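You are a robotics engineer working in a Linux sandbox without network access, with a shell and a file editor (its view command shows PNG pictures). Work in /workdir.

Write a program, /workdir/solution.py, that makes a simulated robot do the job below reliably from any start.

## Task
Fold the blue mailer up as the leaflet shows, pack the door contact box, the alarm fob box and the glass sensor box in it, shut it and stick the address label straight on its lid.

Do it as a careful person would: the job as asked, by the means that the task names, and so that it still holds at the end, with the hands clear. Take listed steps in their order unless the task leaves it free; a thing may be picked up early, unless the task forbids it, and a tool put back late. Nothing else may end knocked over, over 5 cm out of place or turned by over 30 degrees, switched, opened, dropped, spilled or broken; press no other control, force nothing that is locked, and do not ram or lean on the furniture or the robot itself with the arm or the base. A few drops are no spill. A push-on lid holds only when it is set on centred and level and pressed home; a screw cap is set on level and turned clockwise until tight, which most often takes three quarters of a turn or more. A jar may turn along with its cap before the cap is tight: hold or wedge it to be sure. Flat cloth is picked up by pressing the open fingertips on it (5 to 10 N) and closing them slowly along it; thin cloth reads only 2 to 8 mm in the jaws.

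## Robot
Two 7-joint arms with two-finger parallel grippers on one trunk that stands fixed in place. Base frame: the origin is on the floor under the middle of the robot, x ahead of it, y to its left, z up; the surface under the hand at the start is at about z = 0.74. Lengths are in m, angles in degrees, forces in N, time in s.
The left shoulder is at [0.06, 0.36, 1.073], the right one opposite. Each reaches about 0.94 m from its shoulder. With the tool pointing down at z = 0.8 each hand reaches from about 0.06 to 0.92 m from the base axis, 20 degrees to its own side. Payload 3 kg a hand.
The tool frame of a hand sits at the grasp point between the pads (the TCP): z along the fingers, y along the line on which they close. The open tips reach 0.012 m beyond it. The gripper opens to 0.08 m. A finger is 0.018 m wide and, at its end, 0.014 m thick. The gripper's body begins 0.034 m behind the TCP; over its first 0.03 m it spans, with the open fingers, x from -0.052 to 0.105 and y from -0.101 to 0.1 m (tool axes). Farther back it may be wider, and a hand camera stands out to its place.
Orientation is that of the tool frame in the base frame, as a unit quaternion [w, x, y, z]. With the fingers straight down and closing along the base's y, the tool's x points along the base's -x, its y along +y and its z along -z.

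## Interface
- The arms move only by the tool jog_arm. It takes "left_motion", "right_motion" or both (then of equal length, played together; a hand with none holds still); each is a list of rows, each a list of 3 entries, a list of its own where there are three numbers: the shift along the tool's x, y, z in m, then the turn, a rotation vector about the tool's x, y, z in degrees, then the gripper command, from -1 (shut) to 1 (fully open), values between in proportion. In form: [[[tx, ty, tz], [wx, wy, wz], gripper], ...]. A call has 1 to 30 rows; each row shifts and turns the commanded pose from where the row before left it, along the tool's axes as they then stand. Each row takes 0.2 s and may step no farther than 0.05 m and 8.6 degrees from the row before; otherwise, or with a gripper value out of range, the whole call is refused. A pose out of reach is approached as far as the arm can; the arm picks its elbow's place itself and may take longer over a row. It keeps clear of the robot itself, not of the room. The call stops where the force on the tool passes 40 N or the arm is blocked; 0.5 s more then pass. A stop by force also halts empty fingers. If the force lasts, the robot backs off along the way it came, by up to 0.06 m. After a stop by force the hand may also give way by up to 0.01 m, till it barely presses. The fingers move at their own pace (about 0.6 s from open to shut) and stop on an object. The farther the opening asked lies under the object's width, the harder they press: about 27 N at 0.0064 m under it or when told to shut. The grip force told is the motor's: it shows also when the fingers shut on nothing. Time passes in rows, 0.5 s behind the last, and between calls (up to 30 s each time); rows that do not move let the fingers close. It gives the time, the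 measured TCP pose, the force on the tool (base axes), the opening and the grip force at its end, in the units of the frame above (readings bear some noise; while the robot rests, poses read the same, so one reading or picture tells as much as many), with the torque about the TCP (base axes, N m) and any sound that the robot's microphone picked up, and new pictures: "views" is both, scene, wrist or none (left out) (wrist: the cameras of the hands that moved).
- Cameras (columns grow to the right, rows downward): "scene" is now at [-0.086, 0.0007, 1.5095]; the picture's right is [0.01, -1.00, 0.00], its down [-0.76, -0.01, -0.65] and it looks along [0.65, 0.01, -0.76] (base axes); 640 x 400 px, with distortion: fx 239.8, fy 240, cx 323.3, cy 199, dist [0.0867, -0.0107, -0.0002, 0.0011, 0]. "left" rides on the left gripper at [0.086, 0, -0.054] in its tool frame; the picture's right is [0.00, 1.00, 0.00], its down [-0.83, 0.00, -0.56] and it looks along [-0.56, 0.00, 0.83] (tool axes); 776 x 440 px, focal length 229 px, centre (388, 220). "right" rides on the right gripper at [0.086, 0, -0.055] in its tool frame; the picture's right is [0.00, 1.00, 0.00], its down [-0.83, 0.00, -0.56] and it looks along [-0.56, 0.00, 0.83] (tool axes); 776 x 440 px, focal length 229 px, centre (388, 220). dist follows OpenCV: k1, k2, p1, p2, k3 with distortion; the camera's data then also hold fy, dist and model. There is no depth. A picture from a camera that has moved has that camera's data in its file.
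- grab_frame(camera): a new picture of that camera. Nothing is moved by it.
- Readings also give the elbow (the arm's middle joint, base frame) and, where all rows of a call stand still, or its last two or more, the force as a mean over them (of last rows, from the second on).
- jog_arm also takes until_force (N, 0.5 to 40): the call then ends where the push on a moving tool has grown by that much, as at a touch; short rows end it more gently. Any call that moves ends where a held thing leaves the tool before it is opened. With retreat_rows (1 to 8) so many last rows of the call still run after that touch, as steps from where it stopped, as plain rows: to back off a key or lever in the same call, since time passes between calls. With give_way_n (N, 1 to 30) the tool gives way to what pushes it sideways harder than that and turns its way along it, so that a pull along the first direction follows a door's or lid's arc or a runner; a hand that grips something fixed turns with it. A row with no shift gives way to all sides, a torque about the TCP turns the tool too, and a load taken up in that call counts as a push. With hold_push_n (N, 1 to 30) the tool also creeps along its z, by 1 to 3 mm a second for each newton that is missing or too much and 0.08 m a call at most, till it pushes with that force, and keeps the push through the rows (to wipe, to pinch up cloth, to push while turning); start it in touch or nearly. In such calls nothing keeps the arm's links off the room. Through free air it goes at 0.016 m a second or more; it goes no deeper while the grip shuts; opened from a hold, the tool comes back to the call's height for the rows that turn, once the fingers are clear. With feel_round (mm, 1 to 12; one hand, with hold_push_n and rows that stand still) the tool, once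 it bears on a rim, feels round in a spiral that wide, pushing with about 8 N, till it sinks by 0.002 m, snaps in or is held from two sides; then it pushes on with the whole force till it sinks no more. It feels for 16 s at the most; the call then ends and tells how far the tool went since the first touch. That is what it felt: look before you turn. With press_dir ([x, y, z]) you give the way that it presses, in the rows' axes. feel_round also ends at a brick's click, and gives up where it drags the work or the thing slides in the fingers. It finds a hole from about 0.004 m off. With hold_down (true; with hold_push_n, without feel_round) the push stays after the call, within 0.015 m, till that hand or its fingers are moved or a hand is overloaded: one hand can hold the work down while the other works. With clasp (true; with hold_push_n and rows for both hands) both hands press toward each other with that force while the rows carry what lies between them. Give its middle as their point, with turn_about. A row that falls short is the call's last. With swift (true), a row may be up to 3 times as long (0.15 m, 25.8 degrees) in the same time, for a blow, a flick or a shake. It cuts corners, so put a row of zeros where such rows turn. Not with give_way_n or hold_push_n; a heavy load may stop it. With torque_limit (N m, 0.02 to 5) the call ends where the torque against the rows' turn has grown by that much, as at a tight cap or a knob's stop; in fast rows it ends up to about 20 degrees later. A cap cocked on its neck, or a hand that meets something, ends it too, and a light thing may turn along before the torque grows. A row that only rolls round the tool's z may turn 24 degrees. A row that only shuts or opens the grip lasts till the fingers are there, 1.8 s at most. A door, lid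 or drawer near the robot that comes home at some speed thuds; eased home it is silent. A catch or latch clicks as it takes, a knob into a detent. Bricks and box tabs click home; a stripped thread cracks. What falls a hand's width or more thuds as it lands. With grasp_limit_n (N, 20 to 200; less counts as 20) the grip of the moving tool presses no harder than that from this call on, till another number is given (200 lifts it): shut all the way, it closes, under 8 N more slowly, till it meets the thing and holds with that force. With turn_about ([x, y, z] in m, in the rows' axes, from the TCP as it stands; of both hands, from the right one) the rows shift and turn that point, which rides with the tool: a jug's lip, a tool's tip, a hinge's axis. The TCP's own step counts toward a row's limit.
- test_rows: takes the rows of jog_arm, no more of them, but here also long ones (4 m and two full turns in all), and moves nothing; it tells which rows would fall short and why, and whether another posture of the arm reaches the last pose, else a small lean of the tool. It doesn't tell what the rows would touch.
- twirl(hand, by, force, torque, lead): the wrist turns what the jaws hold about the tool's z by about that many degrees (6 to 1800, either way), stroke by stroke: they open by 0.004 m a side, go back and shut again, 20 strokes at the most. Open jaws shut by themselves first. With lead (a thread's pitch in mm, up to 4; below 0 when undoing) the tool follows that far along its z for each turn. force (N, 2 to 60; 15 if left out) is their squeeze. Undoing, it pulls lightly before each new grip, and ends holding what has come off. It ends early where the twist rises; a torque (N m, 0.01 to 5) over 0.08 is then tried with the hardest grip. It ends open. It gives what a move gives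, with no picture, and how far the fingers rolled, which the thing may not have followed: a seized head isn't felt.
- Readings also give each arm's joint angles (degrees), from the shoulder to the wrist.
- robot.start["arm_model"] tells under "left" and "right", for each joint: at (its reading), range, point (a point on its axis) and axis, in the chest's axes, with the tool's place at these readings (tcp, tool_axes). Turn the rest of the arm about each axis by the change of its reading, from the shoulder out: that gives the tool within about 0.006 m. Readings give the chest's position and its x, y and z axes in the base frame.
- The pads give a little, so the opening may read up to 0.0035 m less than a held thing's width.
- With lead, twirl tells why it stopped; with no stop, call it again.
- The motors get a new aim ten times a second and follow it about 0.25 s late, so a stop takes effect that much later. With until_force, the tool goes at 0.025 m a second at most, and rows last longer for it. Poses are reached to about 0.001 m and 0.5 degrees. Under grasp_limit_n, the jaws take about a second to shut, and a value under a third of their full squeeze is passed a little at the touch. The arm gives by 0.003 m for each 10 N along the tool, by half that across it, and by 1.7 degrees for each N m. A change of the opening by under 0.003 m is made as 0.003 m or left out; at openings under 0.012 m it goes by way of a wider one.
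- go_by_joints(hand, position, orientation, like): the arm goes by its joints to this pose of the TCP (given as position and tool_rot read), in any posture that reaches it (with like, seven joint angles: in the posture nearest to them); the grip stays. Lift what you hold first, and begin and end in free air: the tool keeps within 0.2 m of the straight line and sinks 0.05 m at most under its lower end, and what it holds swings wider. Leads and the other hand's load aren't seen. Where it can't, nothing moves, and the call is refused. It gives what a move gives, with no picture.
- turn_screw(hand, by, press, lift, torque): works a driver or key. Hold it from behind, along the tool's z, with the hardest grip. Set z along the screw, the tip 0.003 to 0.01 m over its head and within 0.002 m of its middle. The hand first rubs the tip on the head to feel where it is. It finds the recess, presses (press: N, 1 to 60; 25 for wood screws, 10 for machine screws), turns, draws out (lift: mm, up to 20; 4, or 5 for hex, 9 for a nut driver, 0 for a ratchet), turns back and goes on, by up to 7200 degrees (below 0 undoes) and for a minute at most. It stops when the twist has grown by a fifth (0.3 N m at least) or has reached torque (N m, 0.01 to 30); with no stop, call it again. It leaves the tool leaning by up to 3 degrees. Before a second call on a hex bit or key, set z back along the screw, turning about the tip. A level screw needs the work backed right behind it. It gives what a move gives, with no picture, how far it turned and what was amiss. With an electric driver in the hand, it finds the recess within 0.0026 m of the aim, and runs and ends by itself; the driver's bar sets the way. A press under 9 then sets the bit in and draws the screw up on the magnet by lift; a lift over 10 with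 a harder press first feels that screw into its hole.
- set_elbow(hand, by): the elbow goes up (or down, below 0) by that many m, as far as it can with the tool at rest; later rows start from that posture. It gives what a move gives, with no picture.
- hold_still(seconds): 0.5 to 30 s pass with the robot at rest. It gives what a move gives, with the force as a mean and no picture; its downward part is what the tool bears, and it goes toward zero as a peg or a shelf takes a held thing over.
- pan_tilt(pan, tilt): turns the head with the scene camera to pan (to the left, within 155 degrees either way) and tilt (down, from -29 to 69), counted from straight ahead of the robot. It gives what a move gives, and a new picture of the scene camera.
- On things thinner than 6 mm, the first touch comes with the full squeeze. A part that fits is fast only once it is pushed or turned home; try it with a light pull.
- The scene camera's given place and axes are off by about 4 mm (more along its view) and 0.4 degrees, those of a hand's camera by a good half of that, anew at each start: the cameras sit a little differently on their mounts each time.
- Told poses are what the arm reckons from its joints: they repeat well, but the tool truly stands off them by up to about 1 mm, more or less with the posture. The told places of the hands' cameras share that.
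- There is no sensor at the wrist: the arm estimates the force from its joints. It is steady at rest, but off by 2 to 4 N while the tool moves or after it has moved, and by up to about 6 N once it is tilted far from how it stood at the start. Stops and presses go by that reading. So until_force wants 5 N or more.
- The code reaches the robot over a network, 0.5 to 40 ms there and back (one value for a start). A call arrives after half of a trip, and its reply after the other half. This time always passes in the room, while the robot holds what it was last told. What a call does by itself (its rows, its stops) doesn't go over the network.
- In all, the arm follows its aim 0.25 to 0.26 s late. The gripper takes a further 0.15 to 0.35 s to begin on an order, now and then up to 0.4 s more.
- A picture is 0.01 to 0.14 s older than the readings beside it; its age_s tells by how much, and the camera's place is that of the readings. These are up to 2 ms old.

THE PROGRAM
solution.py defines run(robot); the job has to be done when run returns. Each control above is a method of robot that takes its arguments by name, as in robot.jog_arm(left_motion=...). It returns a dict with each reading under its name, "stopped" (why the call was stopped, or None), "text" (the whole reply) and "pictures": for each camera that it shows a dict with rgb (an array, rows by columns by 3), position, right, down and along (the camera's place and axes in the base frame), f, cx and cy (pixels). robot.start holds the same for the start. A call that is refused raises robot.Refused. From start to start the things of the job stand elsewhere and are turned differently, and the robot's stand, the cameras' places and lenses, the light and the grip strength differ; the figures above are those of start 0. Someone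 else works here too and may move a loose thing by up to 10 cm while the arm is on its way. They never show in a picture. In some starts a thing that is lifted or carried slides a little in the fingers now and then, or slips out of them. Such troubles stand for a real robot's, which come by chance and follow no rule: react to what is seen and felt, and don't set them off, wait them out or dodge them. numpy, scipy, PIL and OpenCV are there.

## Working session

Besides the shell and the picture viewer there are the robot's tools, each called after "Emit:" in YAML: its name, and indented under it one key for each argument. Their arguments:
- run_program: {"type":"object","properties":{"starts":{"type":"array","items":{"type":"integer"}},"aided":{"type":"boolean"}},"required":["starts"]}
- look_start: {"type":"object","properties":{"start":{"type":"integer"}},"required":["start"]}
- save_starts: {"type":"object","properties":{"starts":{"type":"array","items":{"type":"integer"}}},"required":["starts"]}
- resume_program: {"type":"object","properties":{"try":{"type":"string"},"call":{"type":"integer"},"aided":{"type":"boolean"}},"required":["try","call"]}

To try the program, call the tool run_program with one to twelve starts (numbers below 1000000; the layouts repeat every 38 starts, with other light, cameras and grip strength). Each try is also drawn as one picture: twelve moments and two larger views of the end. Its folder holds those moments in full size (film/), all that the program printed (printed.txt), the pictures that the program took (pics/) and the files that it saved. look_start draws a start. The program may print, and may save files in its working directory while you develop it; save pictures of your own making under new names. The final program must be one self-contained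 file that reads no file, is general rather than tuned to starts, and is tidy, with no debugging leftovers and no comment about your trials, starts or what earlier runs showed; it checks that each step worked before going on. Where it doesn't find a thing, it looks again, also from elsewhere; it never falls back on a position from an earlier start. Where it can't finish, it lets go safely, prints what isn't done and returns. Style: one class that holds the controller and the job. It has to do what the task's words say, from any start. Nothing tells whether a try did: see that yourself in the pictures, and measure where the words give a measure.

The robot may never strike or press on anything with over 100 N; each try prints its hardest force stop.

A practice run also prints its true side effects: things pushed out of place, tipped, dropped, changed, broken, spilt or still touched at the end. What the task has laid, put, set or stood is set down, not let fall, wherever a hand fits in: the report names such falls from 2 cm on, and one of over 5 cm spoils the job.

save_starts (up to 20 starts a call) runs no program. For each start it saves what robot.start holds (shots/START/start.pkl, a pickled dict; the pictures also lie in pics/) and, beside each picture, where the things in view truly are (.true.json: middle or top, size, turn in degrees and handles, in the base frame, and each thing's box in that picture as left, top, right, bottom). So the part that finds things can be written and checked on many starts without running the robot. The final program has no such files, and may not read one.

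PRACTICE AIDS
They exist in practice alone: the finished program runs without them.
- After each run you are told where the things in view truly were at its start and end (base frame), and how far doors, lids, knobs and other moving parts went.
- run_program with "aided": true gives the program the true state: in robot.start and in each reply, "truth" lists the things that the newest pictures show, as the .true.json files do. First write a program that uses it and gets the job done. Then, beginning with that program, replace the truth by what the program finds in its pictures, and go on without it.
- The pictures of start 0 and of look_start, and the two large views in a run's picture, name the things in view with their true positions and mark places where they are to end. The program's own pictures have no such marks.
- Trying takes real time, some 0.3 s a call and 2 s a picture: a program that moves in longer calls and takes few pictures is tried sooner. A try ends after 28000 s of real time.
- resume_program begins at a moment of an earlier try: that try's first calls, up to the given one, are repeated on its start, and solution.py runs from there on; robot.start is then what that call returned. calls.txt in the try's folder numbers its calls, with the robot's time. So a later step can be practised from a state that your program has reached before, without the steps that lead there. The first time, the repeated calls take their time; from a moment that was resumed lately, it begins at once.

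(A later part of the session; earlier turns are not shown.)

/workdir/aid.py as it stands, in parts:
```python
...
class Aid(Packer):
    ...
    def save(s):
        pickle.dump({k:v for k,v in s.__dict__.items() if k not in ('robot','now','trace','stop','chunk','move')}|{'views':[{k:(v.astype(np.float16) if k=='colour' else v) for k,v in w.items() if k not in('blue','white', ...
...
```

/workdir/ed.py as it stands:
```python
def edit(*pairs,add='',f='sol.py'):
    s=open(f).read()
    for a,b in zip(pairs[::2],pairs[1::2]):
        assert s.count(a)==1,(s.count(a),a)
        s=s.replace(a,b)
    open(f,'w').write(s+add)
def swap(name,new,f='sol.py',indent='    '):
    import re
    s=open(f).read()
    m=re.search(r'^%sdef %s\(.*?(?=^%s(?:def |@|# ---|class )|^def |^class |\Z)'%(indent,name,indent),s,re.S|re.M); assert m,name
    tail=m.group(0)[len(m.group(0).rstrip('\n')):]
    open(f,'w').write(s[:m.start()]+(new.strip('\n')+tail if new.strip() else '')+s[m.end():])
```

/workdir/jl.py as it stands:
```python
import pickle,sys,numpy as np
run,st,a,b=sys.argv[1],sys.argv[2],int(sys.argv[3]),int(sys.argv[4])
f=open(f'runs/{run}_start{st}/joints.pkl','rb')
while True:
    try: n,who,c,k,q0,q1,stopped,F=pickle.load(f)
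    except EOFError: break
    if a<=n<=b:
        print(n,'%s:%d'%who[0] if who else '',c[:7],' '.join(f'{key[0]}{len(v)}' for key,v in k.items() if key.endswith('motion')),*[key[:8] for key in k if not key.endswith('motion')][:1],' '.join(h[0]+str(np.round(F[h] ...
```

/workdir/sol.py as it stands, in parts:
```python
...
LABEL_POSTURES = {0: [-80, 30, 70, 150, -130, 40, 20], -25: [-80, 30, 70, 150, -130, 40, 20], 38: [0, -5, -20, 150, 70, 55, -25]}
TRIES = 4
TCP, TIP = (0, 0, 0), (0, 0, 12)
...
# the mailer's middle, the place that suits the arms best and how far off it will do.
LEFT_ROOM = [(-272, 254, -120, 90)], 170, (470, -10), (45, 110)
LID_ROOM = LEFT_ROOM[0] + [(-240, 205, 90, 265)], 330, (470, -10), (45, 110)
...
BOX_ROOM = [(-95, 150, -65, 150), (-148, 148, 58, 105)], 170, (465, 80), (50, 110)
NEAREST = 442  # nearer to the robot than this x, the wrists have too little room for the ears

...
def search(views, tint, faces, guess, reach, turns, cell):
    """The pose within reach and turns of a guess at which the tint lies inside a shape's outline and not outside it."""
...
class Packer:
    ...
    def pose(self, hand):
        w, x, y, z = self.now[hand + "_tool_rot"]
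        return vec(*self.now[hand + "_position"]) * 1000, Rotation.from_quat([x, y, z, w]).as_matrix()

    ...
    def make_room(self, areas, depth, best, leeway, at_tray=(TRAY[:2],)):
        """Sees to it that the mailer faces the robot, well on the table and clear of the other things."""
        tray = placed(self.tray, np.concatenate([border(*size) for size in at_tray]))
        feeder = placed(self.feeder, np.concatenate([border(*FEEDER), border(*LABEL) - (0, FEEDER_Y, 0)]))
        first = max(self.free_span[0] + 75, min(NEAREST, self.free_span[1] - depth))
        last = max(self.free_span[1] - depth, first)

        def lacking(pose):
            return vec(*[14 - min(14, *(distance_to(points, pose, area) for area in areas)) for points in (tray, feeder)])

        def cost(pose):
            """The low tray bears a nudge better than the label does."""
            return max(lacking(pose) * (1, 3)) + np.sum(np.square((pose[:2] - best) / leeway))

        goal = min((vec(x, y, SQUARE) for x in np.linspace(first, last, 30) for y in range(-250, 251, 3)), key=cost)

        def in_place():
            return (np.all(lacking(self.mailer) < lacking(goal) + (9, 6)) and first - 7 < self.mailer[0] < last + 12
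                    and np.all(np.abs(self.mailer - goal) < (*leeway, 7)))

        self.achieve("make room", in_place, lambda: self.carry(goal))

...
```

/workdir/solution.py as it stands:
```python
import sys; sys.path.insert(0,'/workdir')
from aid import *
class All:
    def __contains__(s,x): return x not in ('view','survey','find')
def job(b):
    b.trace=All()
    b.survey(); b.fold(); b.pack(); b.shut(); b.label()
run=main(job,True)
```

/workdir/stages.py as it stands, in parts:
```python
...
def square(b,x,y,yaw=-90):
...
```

```bash
cd /workdir && for s in 1114 1123 1124 1133; do echo $s $(grep '^A glass' runs/082_start$s/log.txt | cut -c8-); done; grep -h '^A door' runs/079_start1076/log.txt;  grep -h '^A alarm' runs/079_start1086/log.txt; python3 jl.py 082 1133 321 323 q | cut -c1-200; python3 jl.py 082 1114 307 309 q | cut -c1-200; python3 - <<'EOF'
from PIL import Image
import glob
o=Image.new('RGB',(1552,440))
L=[l.split() for l in open('runs/082_start1114/calls.txt') if l[0].isdigit()]
A=sorted(glob.glob('runs/082_start1114/pics/*.png')); G=[int(l[0]) for l in L if 'grab_frame' in l]
k=[i for i,c in enumerate(G) if c<=306][-1]; f=A[k-len(G)]; print(f)
o.paste(Image.open(f),(0,0))
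o.paste(Image.open(sorted(glob.glob('runs/082_start1046/film/*'))[-3]),(776,0))
o.save('v.png')
EOF
```

```text
1114 c306 [496 465 -80] e[1.1 0 -0.3] c318 [497 399 -80] e[1 0.9 0.1]
1123 c307 [380 382 -130] e[-1.5 -0.1 -0.2] c322 [379 384 -129] e[-1.1 0.1 -0.1] c333 [378 384 -129] e[-0.9 -0.3 -0.1]
1124 c315 [366 407 -182] e[-1.3 0.1 0] c327 [421 394 -182] e[-0.6 -0.3 -0.7] c341 [421 402 -174] e[-1.1 -0.5 -0.4]
1133 c320 [389 383 -65] e[0.2 0.6 0.1] c333 [390 348 -65] e[0.4 0.8 0.1]
A door c289 [515 310 -87] e[1.1 -0.8 -0.6]
A door c300 [529 337 -89] e[0.1 0.3 0.3]
A door c308 [529 317 -89] e[0.1 0 0.3]
A alarm c302 [445 400 -185] e[-1.7 -0.2 0]
A alarm c313 [508 392 -186] e[-2.3 0.1 -0.4]
321 pick:1094 jog_arm l10 l[-1,0,0] r[-1,-1,-1]  l[-43,13,26,164,-52,7,60] r[30,-15,-7,142,30,47,-86]
322 pick:1095 jog_arm l4 until_fo l[-2,1,4] r[-2,0,0] stopped in row 4 (left hand): th l[-39,15,21,162,-59,6,66] r[30,-15,-7,142,30,47,-86]
323 pick:1095 jog_arm l2 until_fo l[-1,0,3] r[0,-2,0] stopped in row 2 (left hand): th l[-40,16,22,162,-58,6,64] r[30,-15,-7,142,30,47,-86]
307 pick:1094 jog_arm l10 l[1,0,1] r[0,-1,0]  l[-18,20,4,147,-4,14,-2] r[26,-15,0,142,31,47,-85]
308 pick:1095 jog_arm l4 until_fo l[2,1,-1] r[0,-1,0] stopped in row 4 (left hand): th l[-18,21,4,146,-4,13,-2] r[26,-15,0,142,31,47,-85]
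309 pick:1095 jog_arm l2 until_fo l[2,0,1] r[0,-1,0] stopped in row 2 (left hand): th l[-18,21,4,146,-4,13,-1] r[26,-15,0,142,31,47,-85]
runs/082_start1114/pics/355_left.png
```

View /workdir/v.png

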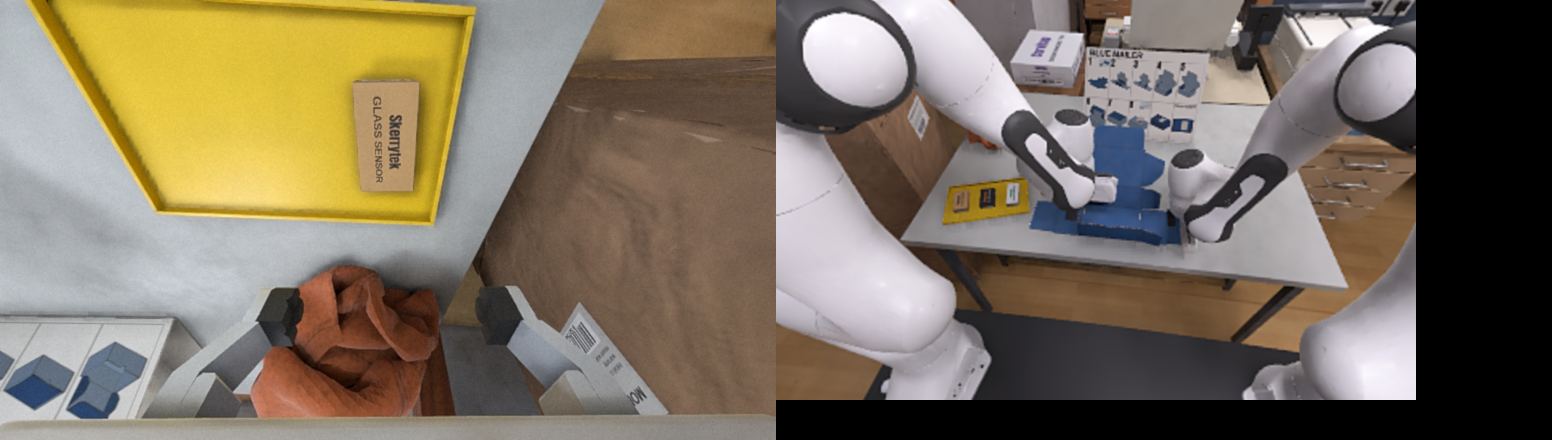

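```bash
cd /workdir && python3 - <<'EOF'
from ed import *
edit('LEFT_ROOM = [(-272, 254, -120, 90)], 170','LEFT_ROOM = [(-250, 254, -120, 90), (-278, 0, -12, 12)], 170',
'TRIES = 4','TRIES = 5',
"NEAREST = 442  # nearer to the robot than this x, the wrists have too little room for the ears","NEAREST = 442  # nearer to the robot than this x, the wrists have little room for the ears",
'min(NEAREST, self.free_span[1] - depth))','min(NEAREST - 20, self.free_span[1] - depth))',
'return max(lacking(pose) * (1, 3)) + np.sum(np.square((pose[:2] - best) / leeway))',
'return max(lacking(pose) * (1, 3)) + max(NEAREST - pose[0], 0) / 3 + np.sum(np.square((pose[:2] - best) / leeway))',
'''            return (np.all(lacking(self.mailer) < lacking(goal) + (9, 6)) and first - 7 < self.mailer[0] < last + 12
                    and np.all(np.abs(self.mailer - goal) < (*leeway, 7)))''',
'''            return (np.all(lacking(self.mailer) < lacking(goal) + 6) and np.all(np.abs(self.mailer - goal) < (*leeway, 7))
                    and min(goal[0], NEAREST) - 7 < self.mailer[0] < last + 12)''')
EOF
timeout 560 python3 sim.py > sim.txt 2>&1; python3 - <<'EOF'
import re
for l in open('/workdir/sim.txt'):
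    a,_,b=l.strip().partition(' | ')
    k=[x for x in b.split('; ') if x and (re.search(r'(tray|feeder) (-|\d_)',x) or 'label' in x or 'TROUBLE' in x or re.search('arms -',x))]
    print(re.sub(r'\s+',' ',a[:-5]),'|','; '.join(re.sub(r':\d+','',x) for x in k)[:130])
EOF
```

```text
0 [537 -74 -111] [459 -55] [466 80] [466 32] | fold_earb- tray -6_l
1 [513 -159 -61] [470 -121] [463 29] [463 -58] [463 29] | fold_earb- tray -9_l
2 [543 88 -109] [468 65] [453 173] | 
3 [533 107 -105] [465 20] [457 95] | 
4 [461 -162 -104] [446 -76] [466 74] [466 -4] [466 74] | fold_earb- tray 8_l
5 [527 -77 -98] [466 -70] [465 71] [482 41] | fold_earb- tray -8_l
6 [577 50 -96] [468 44] [465 113] | 
7 [492 -126 -100] [472 -76] [467 80] [467 14] [467 80] | 
8 [431 38 -111] [413 17] [469 26] [464 143] | 
9 [524 -81 -115] [470 -88] [467 80] [467 -1] [467 80] | 
10 [490 -38 -74] [469 -37] [466 80] | fold_earb- tray 7_l
11 [558 -83 -122] [507 -46] [507 80] [507 62] | 
12 [468 -73 -90] [448 -40] [467 80] [467 41] [467 80] | stick_label+ mr -118_@5
13 [466 -38 -96] [451 -31] [468 80] | fold_earb- tray -4_l
14 [558 -49 -60] [469 -25] [469 80] [469 38] | fold_earb- tray -9_l
15 [478 40 -108] [462 11] [463 122] | 
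16 [478 41 -84] [460 38] [457 143] | 
17 [597 -140 -111] [469 -100] [461 41] [451 -10] | 
18 [581 91 -79] [521 2] [521 110] | 
19 [506 -48 -77] [470 -10] [462 80] [462 62] [462 80] | fold_earb- tray 8_l
20 [535 30 -110] [422 29] [466 167] [466 80] [466 167] | fold_earb- tray -10_l
21 [370 -11 -80] [356 -4] [471 11] [464 128] | 
22 [437 -11 -77] [423 -10] [472 -10] [466 95] | 
23 [476 -42 -86] [460 -22] [463 83] [463 26] [463 83] | fold_earb- tray 1_l
24 [391 45 -113] [371 50] [441 68] [463 185] [463 80] [463 185] | fold_earb- tray 4_l
25 [558 -27 -138] [460 -118] [468 44] [494 -1] | fold_earb- tray 2_l
26 [452 10 -133] [394 -10] [467 -16] [463 80] [463 50] | fold_earb- tray -11_l
27 [484 -84 -67] [450 -91] [464 80] [464 -4] [464 80] | 
28 [503 -16 -70] [470 -13] [468 80] | fold_earb- tray 3_l
29 [574 39 -93] [515 -10] [515 83] | 
30 [519 -74 -72] [469 -55] [464 80] [464 5] [464 80] | fold_earb- tray 1_l
31 [441 -110 -74] [426 -121] [473 -100] [467 53] [478 20] | 
32 [492 -68 -70] [469 -43] [466 80] [466 44] [466 80] | 
33 [545 42 -57] [470 20] [464 92] | 
34 [561 46 -103] [469 -10] [463 80] | 
35 [556 -55 -72] [471 -82] [460 80] [470 38] | 
36 [499 -23 -72] [451 -10] [468 107] [468 65] [468 107] | fold_earb- tray 6_l
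37 [575 -14 -118] [470 11] [462 116] | 
```

```bash
cd /workdir && python3 - <<'EOF'
import ast,re
s=open('sol.py').read(); t=ast.parse(s)
names=[n.name for n in ast.walk(t) if isinstance(n,(ast.FunctionDef,ast.ClassDef))]+[x.id for n in t.body if isinstance(n,ast.Assign) for g in n.targets for x in ast.walk(g) if isinstance(x,ast.Name)]+re.findall(r'self\.(\w+)',s)
print([n for n in set(names) if len(re.findall(r'\b'+n+r'\b',s))<2], max(map(len,s.split('\n'))), s.count('\n'))
EOF
grep -n "def carry" -A34 sol.py; cp sol.py solution.py; cp sol.py sol_083.py
```

```text
['__init__'] 132 1323
784:    def carry(self, goal):
785-        """Takes the mailer by its front wall to another place, with the hand that it goes toward.
786-
787-        The fingers lean as the wall does and pinch it with their tips alone: deeper in the jaws the card may cling.
788-        """
789-        def holding(height, gap=40):
790-            return self.at(wall + height * rot[:, 2], rot @ ALONG, gap, TCP)
791-
792-        self.unpin()
793-        side, start = self.side, self.mailer
794-        self.side = 1 if goal[1] < start[1] else -1
795-        try:
796-            wall = on_panel({"front": self.angle("front")}, "front", 40, -59 - 69, 1.5)
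797-            rot = rx(np.clip(90 - self.angle("front"), 0, 20))
798-            above = (60, -15, 155)
799-            self.move([self.at(wall + above, ALONG, 40, TCP), holding(30)])
800-            self.feel(self.near, holding(0))
801-            self.grip(self.near, 0)
802-            if not 1 < self.width(self.near) < 6:
803-                raise Trouble("the front wall is not between the fingers")
804-            way = []
805-            for share in np.linspace(0, 1, 9):
806-                self.frame = start + (goal - start) * np.minimum(vec(2, 2, 1) * share, 1)
807-                way.append(holding(2, 0))
808-            self.move(way + [holding(0, 0)], step=12)
809-            self.mailer = goal
810-            self.grip(self.near, 30)
811-            self.move([holding(45, 30), self.at(wall + above, ALONG, 40, TCP)])
812-            self.park(*HANDS)
813-        finally:
814-            self.side = side
815-
816-    def fold(self):
817-        def ease(side):
818-            self.side = side
```

Emit:
run_program:
  starts: [1160,1162,1166,1140,1141,1142,1143,1144,1145,1146,1147,1158]

```text
start 1160: the program ran to its end; ended at 1143 s after 464 calls; force stops 0; side effects: none; picture: runs/083_start1160/film.png
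truly, at the start (base frame, m): blue mailer middle [0.535, 0.03, 0.741], turned -110.0 degrees; door contact box middle [0.527, 0.359, 0.753], turned 14.0 degrees; blue mailer inside top [0.539, 0.029, 0.743], turned -110.0 degrees; alarm fob box middle [0.504, 0.434, 0.752], turned 17.0 degrees; glass sensor box middle [0.481, 0.508, 0.753], turned 20.0 degrees; address label middle [0.562, -0.26, 0.815], turned -107.0 degrees; blue mailer right back ear middle [0.584, -0.111, 0.741], turned to 0.0 degrees (shut 90.0, open 0.0); yellow pick tray middle [0.504, 0.434, 0.746], turned 17.0 degrees; label feeder middle [0.598, -0.271, 0.777], turned -107.0 degrees; blue mailer right lid wing middle [0.675, -0.135, 0.741], turned to 0.0 degrees (shut 90.0, open 0.0); blue mailer right outer wall middle [0.492, -0.091, 0.741], turned to -0.0 degrees (shut 90.0, open 0.0); blue mailer back wall middle [0.625, -0.002, 0.741], turned to -0.0 degrees (shut 90.0, open 0.0); blue mailer right wall top middle [0.479, -0.128, 0.741], turned to 0.0 degrees (shut 90.0, open 0.0); blue mailer lid middle [0.712, -0.033, 0.741], turned to -0.0 degrees (shut 90.0, open 0.0); blue mailer right inner wall middle [0.466, -0.164, 0.741], turned to 0.0 degrees (shut 90.0, open 0.0); blue mailer right front ear middle [0.408, -0.048, 0.741], turned to -0.0 degrees (shut 90.0, open 0.0)
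truly, at the end (base frame, m): address label middle [0.464, 0.173, 0.812], turned -93.0 degrees; blue mailer left wall top middle [0.469, 0.265, 0.813], turned to 86.0 degrees (shut 90.0, open 0.0); blue mailer right wall top middle [0.466, 0.084, 0.813], turned to 79.4 degrees (shut 90.0, open 0.0); blue mailer left lid wing middle [0.47, 0.257, 0.784], turned to 89.2 degrees (shut 90.0, open 0.0); blue mailer right lid wing middle [0.468, 0.092, 0.784], turned to 89.2 degrees (shut 90.0, open 0.0); blue mailer left outer wall middle [0.469, 0.268, 0.777], turned to 89.6 degrees (shut 90.0, open 0.0); blue mailer right outer wall middle [0.466, 0.081, 0.777], turned to 89.7 degrees (shut 90.0, open 0.0); blue mailer right inner wall middle [0.466, 0.088, 0.779], turned to 99.9 degrees (shut 90.0, open 0.0); blue mailer left inner wall middle [0.469, 0.261, 0.778], turned to 93.4 degrees (shut 90.0, open 0.0); blue mailer lid middle [0.468, 0.174, 0.81], turned to 91.5 degrees (shut 90.0, open 0.0); blue mailer back wall middle [0.526, 0.174, 0.777], turned to 90.8 degrees (shut 90.0, open 0.0); blue mailer front wall middle [0.408, 0.175, 0.777], turned to 89.4 degrees (shut 90.0, open 0.0); yellow pick tray middle [0.504, 0.434, 0.746], turned 17.0 degrees; label feeder middle [0.598, -0.271, 0.777], turned -107.0 degrees
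truly, parts that move: blue mailer right back ear turns from 90 (shut) to 0 (open) degrees: 0 at the start, -29 to 154.5 on the way, 89.5 at the end; blue mailer right lid wing turns from 90 (shut) to 0 (open) degrees: 0 at the start, 0 to 158.3 on the way, 89.2 at the end; blue mailer right outer wall turns from 90 (shut) to 0 (open) degrees: -0 at the start, -2.9 to 90.4 on the way, 89.7 at the end; blue mailer back wall turns from 90 (shut) to 0 (open) degrees: -0 at the start, -0 to 91.1 on the way, 90.8 at the end; blue mailer right wall top turns from 90 (shut) to 0 (open) degrees: 0 at the start, -0.2 to 91.4 on the way, 79.4 at the end; blue mailer lid turns from 90 (shut) to 0 (open) degrees: -0 at the start, -67.7 to 91.5 on the way, 91.5 at the end; blue mailer right inner wall turns from 90 (shut) to 0 (open) degrees: 0 at the start, 0 to 128.5 on the way, 99.9 at the end; blue mailer right front ear turns from 90 (shut) to 0 (open) degrees: -0 at the start, -27.9 to 152.4 on the way, 89.5 at the end
The mailer is folded, packed, shut and labelled.

start 1162: the program ran to its end; ended at 1189 s after 477 calls; force stops 1, the hardest at 40 N; side effects: none; picture: runs/083_start1162/film.png
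truly, at the start (base frame, m): blue mailer middle [0.437, -0.011, 0.741], turned -77.0 degrees; door contact box middle [0.52, 0.393, 0.753], turned 82.0 degrees; blue mailer inside top [0.441, -0.01, 0.743], turned -77.0 degrees; alarm fob box middle [0.443, 0.4, 0.752], turned 85.0 degrees; glass sensor box middle [0.365, 0.407, 0.753], turned 88.0 degrees; address label middle [0.416, -0.355, 0.815], turned -107.0 degrees; yellow pick tray middle [0.443, 0.4, 0.746], turned 85.0 degrees; orange t-shirt middle [0.761, 0.469, 0.785], its own corners (two of the hem, then the upper outer ends) [[0.805, 0.568, 0.742], [0.785, 0.535, 0.741], [0.721, 0.565, 0.77], [0.736, 0.566, 0.744]], the middle of its top edge [0.739, 0.41, 0.818], 12% lying open; blue mailer right lid wing middle [0.645, -0.073, 0.741], turned to 0.0 degrees (shut 90.0, open 0.0); blue mailer lid middle [0.62, 0.033, 0.741], turned to -0.0 degrees (shut 90.0, open 0.0); blue mailer right back ear middle [0.555, -0.102, 0.741], turned to 0.0 degrees (shut 90.0, open 0.0); blue mailer back wall middle [0.529, 0.011, 0.741], turned to -0.0 degrees (shut 90.0, open 0.0); blue mailer tuck flap middle [0.706, 0.054, 0.741], turned to -0.0 degrees (shut 90.0, open 0.0); blue mailer right outer wall middle [0.467, -0.136, 0.741], turned to -0.0 degrees (shut 90.0, open 0.0); blue mailer left lid wing middle [0.594, 0.138, 0.741], turned to 0.0 degrees (shut 90.0, open 0.0); blue mailer right wall top middle [0.476, -0.174, 0.741], turned to 0.0 degrees (shut 90.0, open 0.0)
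truly, at the end (base frame, m): address label middle [0.465, 0.1, 0.812], turned -92.0 degrees; blue mailer left wall top middle [0.469, 0.194, 0.813], turned to 85.9 degrees (shut 90.0, open 0.0); blue mailer right wall top middle [0.466, 0.014, 0.813], turned to 79.2 degrees (shut 90.0, open 0.0); blue mailer left lid wing middle [0.47, 0.186, 0.784], turned to 89.2 degrees (shut 90.0, open 0.0); blue mailer right lid wing middle [0.468, 0.022, 0.784], turned to 89.7 degrees (shut 90.0, open 0.0); blue mailer left outer wall middle [0.469, 0.197, 0.777], turned to 89.6 degrees (shut 90.0, open 0.0); blue mailer left inner wall middle [0.469, 0.19, 0.778], turned to 93.5 degrees (shut 90.0, open 0.0); blue mailer right outer wall middle [0.466, 0.01, 0.777], turned to 89.7 degrees (shut 90.0, open 0.0); blue mailer right inner wall middle [0.466, 0.018, 0.779], turned to 100.1 degrees (shut 90.0, open 0.0); blue mailer lid middle [0.468, 0.104, 0.81], turned to 91.5 degrees (shut 90.0, open 0.0); blue mailer back wall middle [0.526, 0.103, 0.777], turned to 90.8 degrees (shut 90.0, open 0.0); blue mailer front wall middle [0.408, 0.105, 0.777], turned to 89.4 degrees (shut 90.0, open 0.0); yellow pick tray middle [0.443, 0.4, 0.746], turned 85.0 degrees; label feeder middle [0.452, -0.366, 0.777], turned -107.0 degrees; orange t-shirt middle [0.761, 0.469, 0.785], its own corners (two of the hem, then the upper outer ends) [[0.805, 0.568, 0.742], [0.785, 0.535, 0.741], [0.721, 0.565, 0.77], [0.736, 0.566, 0.744]], the middle of its top edge [0.739, 0.41, 0.818], 12% lying open
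truly, parts that move: blue mailer right lid wing turns from 90 (shut) to 0 (open) degrees: 0 at the start, 0 to 160.4 on the way, 89.7 at the end; blue mailer lid turns from 90 (shut) to 0 (open) degrees: -0 at the start, -68 to 91.5 on the way, 91.5 at the end; blue mailer right back ear turns from 90 (shut) to 0 (open) degrees: 0 at the start, -22.1 to 155.9 on the way, 89.5 at the end; blue mailer back wall turns from 90 (shut) to 0 (open) degrees: -0 at the start, -0 to 91.1 on the way, 90.8 at the end; blue mailer tuck flap turns from 90 (shut) to 0 (open) degrees: -0 at the start, -0 to 124.2 on the way, 88.2 at the end; blue mailer right outer wall turns from 90 (shut) to 0 (open) degrees: -0 at the start, -2.9 to 90.4 on the way, 89.7 at the end; blue mailer left lid wing turns from 90 (shut) to 0 (open) degrees: 0 at the start, -26.9 to 155.8 on the way, 89.2 at the end; blue mailer right wall top turns from 90 (shut) to 0 (open) degrees: 0 at the start, -0.2 to 91.2 on the way, 79.2 at the end
Could not fold the crease outer- at this try: stopped in row 9 (left hand): the force on the tool passed its limit at 40 N (the readings are from after the stop); the commanded pose is now the measured one
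The mailer is folded, packed, shut and labelled.

start 1166: the program ran to its end; ended at 1212 s after 497 calls; force stops 2, the hardest at 40 N; side effects: none; picture: runs/083_start1166/film.png
truly, at the start (base frame, m): blue mailer middle [0.452, 0.01, 0.741], turned -133.0 degrees; door contact box middle [0.549, 0.334, 0.753], turned 68.0 degrees; blue mailer inside top [0.454, 0.007, 0.743], turned -133.0 degrees; alarm fob box middle [0.475, 0.359, 0.752], turned 71.0 degrees; glass sensor box middle [0.401, 0.383, 0.753], turned 75.0 degrees; address label middle [0.515, -0.412, 0.815], turned -66.0 degrees; yellow pick tray middle [0.475, 0.359, 0.746], turned 71.0 degrees; blue mailer left front ear middle [0.463, 0.159, 0.741], turned to -0.0 degrees (shut 90.0, open 0.0); blue mailer left inner wall middle [0.593, 0.16, 0.741], turned to 0.0 degrees (shut 90.0, open 0.0); blue mailer left wall top middle [0.566, 0.132, 0.741], turned to 0.0 degrees (shut 90.0, open 0.0); blue mailer left outer wall middle [0.54, 0.104, 0.741], turned to -0.0 degrees (shut 90.0, open 0.0); blue mailer lid middle [0.588, -0.118, 0.741], turned to -0.0 degrees (shut 90.0, open 0.0); blue mailer tuck flap middle [0.653, -0.179, 0.741], turned to -0.0 degrees (shut 90.0, open 0.0); blue mailer right lid wing middle [0.514, -0.197, 0.741], turned to 0.0 degrees (shut 90.0, open 0.0); blue mailer back wall middle [0.521, -0.055, 0.741], turned to -0.0 degrees (shut 90.0, open 0.0); blue mailer front wall middle [0.383, 0.074, 0.741], turned to 0.0 degrees (shut 90.0, open 0.0)
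truly, at the end (base frame, m): address label middle [0.468, 0.049, 0.812], turned -92.0 degrees; blue mailer right wall top middle [0.471, -0.039, 0.813], turned to 80.6 degrees (shut 90.0, open 0.0); blue mailer left wall top middle [0.475, 0.142, 0.812], turned to 93.1 degrees (shut 90.0, open 0.0); blue mailer right lid wing middle [0.473, -0.031, 0.784], turned to 89.7 degrees (shut 90.0, open 0.0); blue mailer left lid wing middle [0.476, 0.134, 0.784], turned to 89.2 degrees (shut 90.0, open 0.0); blue mailer right outer wall middle [0.471, -0.042, 0.777], turned to 89.7 degrees (shut 90.0, open 0.0); blue mailer right inner wall middle [0.471, -0.035, 0.779], turned to 98.7 degrees (shut 90.0, open 0.0); blue mailer left outer wall middle [0.475, 0.145, 0.777], turned to 89.6 degrees (shut 90.0, open 0.0); blue mailer left inner wall middle [0.475, 0.138, 0.777], turned to 86.3 degrees (shut 90.0, open 0.0); blue mailer lid middle [0.474, 0.051, 0.81], turned to 91.5 degrees (shut 90.0, open 0.0); blue mailer front wall middle [0.414, 0.053, 0.777], turned to 89.4 degrees (shut 90.0, open 0.0); blue mailer back wall middle [0.531, 0.05, 0.777], turned to 90.8 degrees (shut 90.0, open 0.0); yellow pick tray middle [0.475, 0.359, 0.746], turned 71.0 degrees; label feeder middle [0.55, -0.397, 0.777], turned -66.0 degrees
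truly, parts that move: blue mailer left front ear turns from 90 (shut) to 0 (open) degrees: -0 at the start, -25.3 to 163.1 on the way, 89.5 at the end; blue mailer left inner wall turns from 90 (shut) to 0 (open) degrees: 0 at the start, 0 to 124 on the way, 86.3 at the end; blue mailer left wall top turns from 90 (shut) to 0 (open) degrees: 0 at the start, 0 to 94.8 on the way, 93.1 at the end; blue mailer left outer wall turns from 90 (shut) to 0 (open) degrees: -0 at the start, -0 to 90.7 on the way, 89.6 at the end; blue mailer lid turns from 90 (shut) to 0 (open) degrees: -0 at the start, -68.7 to 91.5 on the way, 91.5 at the end; blue mailer tuck flap turns from 90 (shut) to 0 (open) degrees: -0 at the start, -0 to 121.7 on the way, 88.1 at the end; blue mailer right lid wing turns from 90 (shut) to 0 (open) degrees: 0 at the start, 0 to 159.7 on the way, 89.7 at the end; blue mailer back wall turns from 90 (shut) to 0 (open) degrees: -0 at the start, -0 to 91.1 on the way, 90.8 at the end
The mailer is folded, packed, shut and labelled.

start 1140: the program ran to its end; ended at 1139 s after 494 calls; force stops 1, the hardest at 110 N; side effects: post label is still touched; post label does not stay where it was left; picture: runs/083_start1140/film.png
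truly, at the start (base frame, m): blue mailer middle [0.537, -0.074, 0.741], turned -111.0 degrees; door contact box middle [0.494, 0.296, 0.753], turned -47.0 degrees; blue mailer inside top [0.54, -0.076, 0.743], turned -111.0 degrees; alarm fob box middle [0.549, 0.352, 0.752], turned -44.0 degrees; glass sensor box middle [0.603, 0.407, 0.753], turned -41.0 degrees; address label middle [0.587, -0.365, 0.815], turned -119.0 degrees; yellow pick tray middle [0.549, 0.352, 0.746], turned -44.0 degrees; label feeder middle [0.62, -0.383, 0.777], turned -119.0 degrees; blue mailer right back ear middle [0.581, -0.217, 0.741], turned to 0.0 degrees (shut 90.0, open 0.0); blue mailer right lid wing middle [0.671, -0.244, 0.741], turned to 0.0 degrees (shut 90.0, open 0.0); blue mailer back wall middle [0.625, -0.109, 0.741], turned to -0.0 degrees (shut 90.0, open 0.0); blue mailer lid middle [0.711, -0.143, 0.741], turned to -0.0 degrees (shut 90.0, open 0.0); blue mailer right outer wall middle [0.489, -0.194, 0.741], turned to -0.0 degrees (shut 90.0, open 0.0); blue mailer left inner wall middle [0.612, 0.118, 0.741], turned to 0.0 degrees (shut 90.0, open 0.0); blue mailer right wall top middle [0.475, -0.23, 0.741], turned to 0.0 degrees (shut 90.0, open 0.0); blue mailer right inner wall middle [0.461, -0.266, 0.741], turned to 0.0 degrees (shut 90.0, open 0.0)
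truly, at the end (base frame, m): address label middle [0.421, -0.092, 1.009], turned -92.0 degrees; blue mailer right wall top middle [0.462, -0.053, 0.813], turned to 79.4 degrees (shut 90.0, open 0.0); blue mailer left wall top middle [0.464, 0.127, 0.813], turned to 88.0 degrees (shut 90.0, open 0.0); blue mailer right lid wing middle [0.463, -0.045, 0.784], turned to 89.9 degrees (shut 90.0, open 0.0); blue mailer left lid wing middle [0.465, 0.119, 0.784], turned to 89.7 degrees (shut 90.0, open 0.0); blue mailer right outer wall middle [0.462, -0.057, 0.777], turned to 89.7 degrees (shut 90.0, open 0.0); blue mailer right inner wall middle [0.462, -0.05, 0.779], turned to 99.9 degrees (shut 90.0, open 0.0); blue mailer left outer wall middle [0.464, 0.13, 0.777], turned to 89.6 degrees (shut 90.0, open 0.0); blue mailer left inner wall middle [0.464, 0.123, 0.778], turned to 91.4 degrees (shut 90.0, open 0.0); blue mailer lid middle [0.463, 0.037, 0.81], turned to 91.3 degrees (shut 90.0, open 0.0); blue mailer back wall middle [0.521, 0.036, 0.777], turned to 91.0 degrees (shut 90.0, open 0.0); blue mailer front wall middle [0.403, 0.038, 0.777], turned to 89.4 degrees (shut 90.0, open 0.0); yellow pick tray middle [0.549, 0.352, 0.746], turned -44.0 degrees; label feeder middle [0.628, -0.388, 0.777], turned -126.0 degrees
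truly, parts that move: blue mailer right back ear turns from 90 (shut) to 0 (open) degrees: 0 at the start, -26.3 to 154.6 on the way, 89.5 at the end; blue mailer right lid wing turns from 90 (shut) to 0 (open) degrees: 0 at the start, 0 to 160.2 on the way, 89.9 at the end; blue mailer back wall turns from 90 (shut) to 0 (open) degrees: -0 at the start, -0 to 91 on the way, 91 at the end; blue mailer lid turns from 90 (shut) to 0 (open) degrees: -0 at the start, -67.7 to 91.3 on the way, 91.3 at the end; blue mailer right outer wall turns from 90 (shut) to 0 (open) degrees: -0 at the start, -1.3 to 90.4 on the way, 89.7 at the end; blue mailer left inner wall turns from 90 (shut) to 0 (open) degrees: 0 at the start, 0 to 126.5 on the way, 91.4 at the end; blue mailer right wall top turns from 90 (shut) to 0 (open) degrees: 0 at the start, -0.2 to 91.3 on the way, 79.4 at the end; blue mailer right inner wall turns from 90 (shut) to 0 (open) degrees: 0 at the start, 0 to 132.7 on the way, 99.9 at the end
Could not stick the label on at this try: stopped in row 7 (right hand): the force on the tool passed its limit at 110 N (the readings are from after the stop); the commanded pose is now the measured one
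Could not stick the label on at this try: the label is not in sight
Could not stick the label on at this try: the label is not in sight
Could not stick the label on at this try: the label is not in sight
Could not stick the label on at this try: the label is not in sight
Stopped: could not stick the label on. Not done: label the lid

start 1141: the program ran to its end; ended at 1199 s after 503 calls; force stops 2, the hardest at 47 N; side effects: none; picture: runs/083_start1141/film.png
truly, at the start (base frame, m): blue mailer middle [0.513, -0.159, 0.741], turned -61.0 degrees; door contact box middle [0.5, 0.361, 0.753], turned -162.0 degrees; blue mailer inside top [0.517, -0.157, 0.743], turned -61.0 degrees; alarm fob box middle [0.528, 0.289, 0.752], turned -159.0 degrees; glass sensor box middle [0.555, 0.216, 0.753], turned -156.0 degrees; address label middle [0.585, -0.48, 0.815], turned -99.0 degrees; yellow pick tray middle [0.528, 0.289, 0.746], turned -159.0 degrees; blue mailer right outer wall middle [0.576, -0.272, 0.741], turned to -0.0 degrees (shut 90.0, open 0.0); blue mailer right wall top middle [0.594, -0.306, 0.741], turned to 0.0 degrees (shut 90.0, open 0.0); blue mailer right inner wall middle [0.613, -0.34, 0.741], turned to 0.0 degrees (shut 90.0, open 0.0); blue mailer right back ear middle [0.651, -0.216, 0.741], turned to 0.0 degrees (shut 90.0, open 0.0); blue mailer right front ear middle [0.488, -0.306, 0.741], turned to -0.0 degrees (shut 90.0, open 0.0); label feeder middle [0.622, -0.485, 0.777], turned -99.0 degrees; blue mailer back wall middle [0.596, -0.114, 0.741], turned to -0.0 degrees (shut 90.0, open 0.0); blue mailer right lid wing middle [0.73, -0.164, 0.741], turned to 0.0 degrees (shut 90.0, open 0.0);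 blue mailer front wall middle [0.431, -0.205, 0.741], turned to 0.0 degrees (shut 90.0, open 0.0)
truly, at the end (base frame, m): address label middle [0.459, 0.025, 0.812], turned -91.0 degrees; blue mailer left wall top middle [0.465, 0.117, 0.812], turned to 93.7 degrees (shut 90.0, open 0.0); blue mailer right wall top middle [0.466, -0.064, 0.813], turned to 78.7 degrees (shut 90.0, open 0.0); blue mailer left lid wing middle [0.467, 0.109, 0.784], turned to 89.2 degrees (shut 90.0, open 0.0); blue mailer right lid wing middle [0.467, -0.056, 0.784], turned to 89.2 degrees (shut 90.0, open 0.0); blue mailer left outer wall middle [0.465, 0.12, 0.777], turned to 89.6 degrees (shut 90.0, open 0.0); blue mailer right outer wall middle [0.466, -0.067, 0.777], turned to 89.7 degrees (shut 90.0, open 0.0); blue mailer right inner wall middle [0.466, -0.06, 0.779], turned to 100.6 degrees (shut 90.0, open 0.0); blue mailer left inner wall middle [0.465, 0.113, 0.777], turned to 85.8 degrees (shut 90.0, open 0.0); blue mailer lid middle [0.466, 0.027, 0.81], turned to 91.5 degrees (shut 90.0, open 0.0); blue mailer back wall middle [0.524, 0.027, 0.777], turned to 90.8 degrees (shut 90.0, open 0.0); blue mailer front wall middle [0.406, 0.026, 0.777], turned to 89.4 degrees (shut 90.0, open 0.0); yellow pick tray middle [0.528, 0.289, 0.746], turned -159.0 degrees
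truly, parts that move: blue mailer right outer wall turns from 90 (shut) to 0 (open) degrees: -0 at the start, -3.5 to 90.4 on the way, 89.7 at the end; blue mailer right wall top turns from 90 (shut) to 0 (open) degrees: 0 at the start, -0.2 to 92.3 on the way, 78.7 at the end; blue mailer right inner wall turns from 90 (shut) to 0 (open) degrees: 0 at the start, 0 to 132.2 on the way, 100.6 at the end; blue mailer right back ear turns from 90 (shut) to 0 (open) degrees: 0 at the start, -16.9 to 152 on the way, 89.5 at the end; blue mailer right front ear turns from 90 (shut) to 0 (open) degrees: -0 at the start, -24.5 to 150.3 on the way, 89.5 at the end; blue mailer back wall turns from 90 (shut) to 0 (open) degrees: -0 at the start, -0 to 91.1 on the way, 90.8 at the end; blue mailer right lid wing turns from 90 (shut) to 0 (open) degrees: 0 at the start, 0 to 157 on the way, 89.2 at the end; blue mailer front wall turns from 90 (shut) to 0 (open) degrees: 0 at the start, 0 to 145.6 on the way, 89.4 at the end
Could not fold the crease outer- at this try: stopped in row 3 (left hand): the force on the tool passed its limit at 47 N (the readings are from after the stop); the commanded pose is now the measured one
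The mailer is folded, packed, shut and labelled.

start 1142: the program ran to its end; ended at 1114 s after 446 calls; force stops 2, the hardest at 40 N; side effects: none; picture: runs/083_start1142/film.png
truly, at the start (base frame, m): blue mailer middle [0.543, 0.088, 0.741], turned -109.0 degrees; door contact box middle [0.523, 0.52, 0.753], turned -111.0 degrees; blue mailer inside top [0.547, 0.087, 0.743], turned -109.0 degrees; alarm fob box middle [0.597, 0.496, 0.752], turned -108.0 degrees; glass sensor box middle [0.671, 0.472, 0.753], turned -105.0 degrees; address label middle [0.55, -0.27, 0.815], turned -72.0 degrees; blue mailer right outer wall middle [0.5, -0.033, 0.741], turned to -0.0 degrees (shut 90.0, open 0.0); blue mailer right back ear middle [0.593, -0.052, 0.741], turned to 0.0 degrees (shut 90.0, open 0.0); blue mailer right wall top middle [0.488, -0.07, 0.741], turned to 0.0 degrees (shut 90.0, open 0.0); blue mailer back wall middle [0.632, 0.057, 0.741], turned to -0.0 degrees (shut 90.0, open 0.0); blue mailer right inner wall middle [0.475, -0.106, 0.741], turned to 0.0 degrees (shut 90.0, open 0.0); yellow pick tray middle [0.597, 0.496, 0.746], turned -108.0 degrees; blue mailer right front ear middle [0.417, 0.009, 0.741], turned to -0.0 degrees (shut 90.0, open 0.0); blue mailer left front ear middle [0.493, 0.229, 0.741], turned to -0.0 degrees (shut 90.0, open 0.0); blue mailer right lid wing middle [0.684, -0.076, 0.741], turned to 0.0 degrees (shut 90.0, open 0.0); blue mailer front wall middle [0.454, 0.119, 0.741], turned to 0.0 degrees (shut 90.0, open 0.0)
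truly, at the end (base frame, m): address label middle [0.458, 0.186, 0.812], turned -91.0 degrees; blue mailer right wall top middle [0.461, 0.099, 0.813], turned to 86.0 degrees (shut 90.0, open 0.0); blue mailer left wall top middle [0.462, 0.279, 0.812], turned to 93.4 degrees (shut 90.0, open 0.0); blue mailer left lid wing middle [0.464, 0.271, 0.784], turned to 89.2 degrees (shut 90.0, open 0.0); blue mailer right lid wing middle [0.463, 0.106, 0.784], turned to 89.2 degrees (shut 90.0, open 0.0); blue mailer left outer wall middle [0.462, 0.282, 0.777], turned to 89.6 degrees (shut 90.0, open 0.0); blue mailer right outer wall middle [0.461, 0.095, 0.777], turned to 89.6 degrees (shut 90.0, open 0.0); blue mailer right inner wall middle [0.461, 0.102, 0.778], turned to 93.4 degrees (shut 90.0, open 0.0); blue mailer left inner wall middle [0.462, 0.275, 0.777], turned to 86.0 degrees (shut 90.0, open 0.0); blue mailer lid middle [0.462, 0.189, 0.81], turned to 91.5 degrees (shut 90.0, open 0.0); blue mailer back wall middle [0.52, 0.188, 0.777], turned to 90.8 degrees (shut 90.0, open 0.0); blue mailer front wall middle [0.402, 0.189, 0.777], turned to 89.4 degrees (shut 90.0, open 0.0); yellow pick tray middle [0.597, 0.496, 0.746], turned -108.0 degrees; label feeder middle [0.586, -0.259, 0.777], turned -72.0 degrees
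truly, parts that move: blue mailer right outer wall turns from 90 (shut) to 0 (open) degrees: -0 at the start, -3.5 to 90.4 on the way, 89.6 at the end; blue mailer right back ear turns from 90 (shut) to 0 (open) degrees: 0 at the start, -25.1 to 154.5 on the way, 89.5 at the end; blue mailer right wall top turns from 90 (shut) to 0 (open) degrees: 0 at the start, -0.2 to 91.8 on the way, 86 at the end; blue mailer back wall turns from 90 (shut) to 0 (open) degrees: -0 at the start, -0 to 91.1 on the way, 90.8 at the end; blue mailer right inner wall turns from 90 (shut) to 0 (open) degrees: 0 at the start, 0 to 132.3 on the way, 93.4 at the end; blue mailer right front ear turns from 90 (shut) to 0 (open) degrees: -0 at the start, -37.1 to 152 on the way, 89.5 at the end; blue mailer left front ear turns from 90 (shut) to 0 (open) degrees: -0 at the start, -37.1 to 159.4 on the way, 89.5 at the end; blue mailer right lid wing turns from 90 (shut) to 0 (open) degrees: 0 at the start, 0 to 157 on the way, 89.2 at the end
Could not pack the door contact box at this try: a finger has met something
The mailer is folded, packed, shut and labelled.

start 1143: the program ran to its end; ended at 1071 s after 440 calls; force stops 0; side effects: none; picture: runs/083_start1143/film.png
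truly, at the start (base frame, m): blue mailer middle [0.533, 0.107, 0.741], turned -105.0 degrees; door contact box middle [0.604, 0.435, 0.753], turned 18.0 degrees; blue mailer inside top [0.537, 0.106, 0.743], turned -105.0 degrees; alarm fob box middle [0.577, 0.508, 0.752], turned 21.0 degrees; glass sensor box middle [0.549, 0.581, 0.753], turned 24.0 degrees; address label middle [0.589, -0.293, 0.815], turned -114.0 degrees; blue mailer right wall top middle [0.491, -0.055, 0.741], turned to 0.0 degrees (shut 90.0, open 0.0); blue mailer right outer wall middle [0.501, -0.018, 0.741], turned to -0.0 degrees (shut 90.0, open 0.0); blue mailer right inner wall middle [0.481, -0.092, 0.741], turned to 0.0 degrees (shut 90.0, open 0.0); blue mailer right front ear middle [0.414, 0.018, 0.741], turned to -0.0 degrees (shut 90.0, open 0.0); blue mailer right back ear middle [0.594, -0.029, 0.741], turned to 0.0 degrees (shut 90.0, open 0.0); blue mailer front wall middle [0.442, 0.131, 0.741], turned to 0.0 degrees (shut 90.0, open 0.0); blue mailer back wall middle [0.625, 0.083, 0.741], turned to -0.0 degrees (shut 90.0, open 0.0); blue mailer left front ear middle [0.473, 0.243, 0.741], turned to -0.0 degrees (shut 90.0, open 0.0); blue mailer right lid wing middle [0.687, -0.045, 0.741], turned to 0.0 degrees (shut 90.0, open 0.0); blue mailer left inner wall middle [0.585, 0.307, 0.741], turned to 0.0 degrees (shut 90.0, open 0.0)
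truly, at the end (base frame, m): address label middle [0.448, 0.102, 0.812], turned -92.0 degrees; blue mailer left wall top middle [0.457, 0.193, 0.812], turned to 93.3 degrees (shut 90.0, open 0.0); blue mailer right wall top middle [0.454, 0.013, 0.813], turned to 79.1 degrees (shut 90.0, open 0.0); blue mailer left lid wing middle [0.458, 0.185, 0.784], turned to 89.2 degrees (shut 90.0, open 0.0); blue mailer right lid wing middle [0.456, 0.02, 0.784], turned to 89.2 degrees (shut 90.0, open 0.0); blue mailer left outer wall middle [0.457, 0.196, 0.777], turned to 89.6 degrees (shut 90.0, open 0.0); blue mailer right outer wall middle [0.454, 0.009, 0.777], turned to 89.7 degrees (shut 90.0, open 0.0); blue mailer right inner wall middle [0.454, 0.016, 0.779], turned to 100.2 degrees (shut 90.0, open 0.0); blue mailer left inner wall middle [0.457, 0.189, 0.777], turned to 86.1 degrees (shut 90.0, open 0.0); blue mailer lid middle [0.456, 0.103, 0.81], turned to 91.5 degrees (shut 90.0, open 0.0); blue mailer back wall middle [0.514, 0.102, 0.777], turned to 90.8 degrees (shut 90.0, open 0.0); blue mailer front wall middle [0.396, 0.104, 0.777], turned to 89.4 degrees (shut 90.0, open 0.0); label feeder middle [0.623, -0.309, 0.777], turned -114.0 degrees; yellow pick tray middle [0.577, 0.508, 0.746], turned 21.0 degrees
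truly, parts that move: blue mailer right wall top turns from 90 (shut) to 0 (open) degrees: 0 at the start, -0.2 to 91.9 on the way, 79.1 at the end; blue mailer right outer wall turns from 90 (shut) to 0 (open) degrees: -0 at the start, -2.4 to 90.4 on the way, 89.7 at the end; blue mailer right inner wall turns from 90 (shut) to 0 (open) degrees: 0 at the start, 0 to 132 on the way, 100.2 at the end; blue mailer right front ear turns from 90 (shut) to 0 (open) degrees: -0 at the start, -27.9 to 153 on the way, 89.5 at the end; blue mailer right back ear turns from 90 (shut) to 0 (open) degrees: 0 at the start, -27.8 to 152 on the way, 89.5 at the end; blue mailer front wall turns from 90 (shut) to 0 (open) degrees: 0 at the start, 0 to 147.1 on the way, 89.4 at the end; blue mailer back wall turns from 90 (shut) to 0 (open) degrees: -0 at the start, -0 to 91.1 on the way, 90.8 at the end; blue mailer left front ear turns from 90 (shut) to 0 (open) degrees: -0 at the start, -27.9 to 162.9 on the way, 89.5 at the end
Could not pack the alarm fob box at this try: a finger has met something
The mailer is folded, packed, shut and labelled.

start 1144: the program ran to its end; ended at 1122 s after 459 calls; force stops 1, the hardest at 40 N; side effects: none; picture: runs/083_start1144/film.png
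truly, at the start (base frame, m): blue mailer middle [0.461, -0.162, 0.741], turned -104.0 degrees; door contact box middle [0.498, 0.29, 0.753], turned -100.0 degrees; blue mailer inside top [0.465, -0.163, 0.743], turned -104.0 degrees; alarm fob box middle [0.575, 0.28, 0.752], turned -97.0 degrees; glass sensor box middle [0.653, 0.27, 0.753], turned -94.0 degrees; address label middle [0.58, -0.468, 0.815], turned -104.0 degrees; yellow pick tray middle [0.575, 0.28, 0.746], turned -97.0 degrees; blue mailer lid middle [0.643, -0.208, 0.741], turned to -0.0 degrees (shut 90.0, open 0.0); blue mailer right lid wing middle [0.616, -0.313, 0.741], turned to 0.0 degrees (shut 90.0, open 0.0); orange t-shirt middle [0.861, 0.369, 0.785], its own corners (two of the hem, then the upper outer ends) [[0.905, 0.468, 0.742], [0.885, 0.435, 0.741], [0.821, 0.465, 0.77], [0.836, 0.466, 0.744]], the middle of its top edge [0.839, 0.31, 0.818], 12% lying open; blue mailer tuck flap middle [0.73, -0.23, 0.741], turned to -0.0 degrees (shut 90.0, open 0.0); blue mailer back wall middle [0.553, -0.185, 0.741], turned to -0.0 degrees (shut 90.0, open 0.0); blue mailer right back ear middle [0.523, -0.298, 0.741], turned to 0.0 degrees (shut 90.0, open 0.0); blue mailer left lid wing middle [0.67, -0.103, 0.741], turned to 0.0 degrees (shut 90.0, open 0.0); label feeder middle [0.617, -0.477, 0.777], turned -104.0 degrees; blue mailer left back ear middle [0.58, -0.072, 0.741], turned to 0.0 degrees (shut 90.0, open 0.0)
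truly, at the end (base frame, m): address label middle [0.473, 0.074, 0.812], turned -91.0 degrees; blue mailer right wall top middle [0.476, -0.019, 0.813], turned to 79.1 degrees (shut 90.0, open 0.0); blue mailer left wall top middle [0.474, 0.161, 0.813], turned to 89.3 degrees (shut 90.0, open 0.0); blue mailer right lid wing middle [0.478, -0.011, 0.784], turned to 89.4 degrees (shut 90.0, open 0.0); blue mailer left lid wing middle [0.476, 0.153, 0.784], turned to 89.2 degrees (shut 90.0, open 0.0); blue mailer right outer wall middle [0.476, -0.022, 0.777], turned to 89.7 degrees (shut 90.0, open 0.0); blue mailer right inner wall middle [0.476, -0.015, 0.779], turned to 100.2 degrees (shut 90.0, open 0.0); blue mailer left outer wall middle [0.474, 0.165, 0.777], turned to 89.6 degrees (shut 90.0, open 0.0); blue mailer left inner wall middle [0.474, 0.157, 0.778], turned to 90.1 degrees (shut 90.0, open 0.0); blue mailer lid middle [0.476, 0.071, 0.81], turned to 91.5 degrees (shut 90.0, open 0.0); blue mailer front wall middle [0.416, 0.07, 0.777], turned to 89.4 degrees (shut 90.0, open 0.0); blue mailer back wall middle [0.534, 0.072, 0.777], turned to 90.8 degrees (shut 90.0, open 0.0); yellow pick tray middle [0.575, 0.28, 0.746], turned -97.0 degrees
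truly, parts that move: blue mailer lid turns from 90 (shut) to 0 (open) degrees: -0 at the start, -67.3 to 91.5 on the way, 91.5 at the end; blue mailer right lid wing turns from 90 (shut) to 0 (open) degrees: 0 at the start, 0 to 159.6 on the way, 89.4 at the end; blue mailer tuck flap turns from 90 (shut) to 0 (open) degrees: -0 at the start, -0 to 122.8 on the way, 88.2 at the end; blue mailer back wall turns from 90 (shut) to 0 (open) degrees: -0 at the start, -0 to 91 on the way, 90.8 at the end; blue mailer right back ear turns from 90 (shut) to 0 (open) degrees: 0 at the start, -24.4 to 153.2 on the way, 89.5 at the end; blue mailer left lid wing turns from 90 (shut) to 0 (open) degrees: 0 at the start, -26.6 to 155.9 on the way, 89.2 at the end; blue mailer left back ear turns from 90 (shut) to 0 (open) degrees: 0 at the start, -24.4 to 155.4 on the way, 89.5 at the end; blue mailer left outer wall turns from 90 (shut) to 0 (open) degrees: -0 at the start, -0.4 to 90.4 on the way, 89.6 at the end
The mailer is folded, packed, shut and labelled.

start 1145: the program ran to its end; ended at 1074 s after 436 calls; force stops 0; side effects: none; picture: runs/083_start1145/film.png
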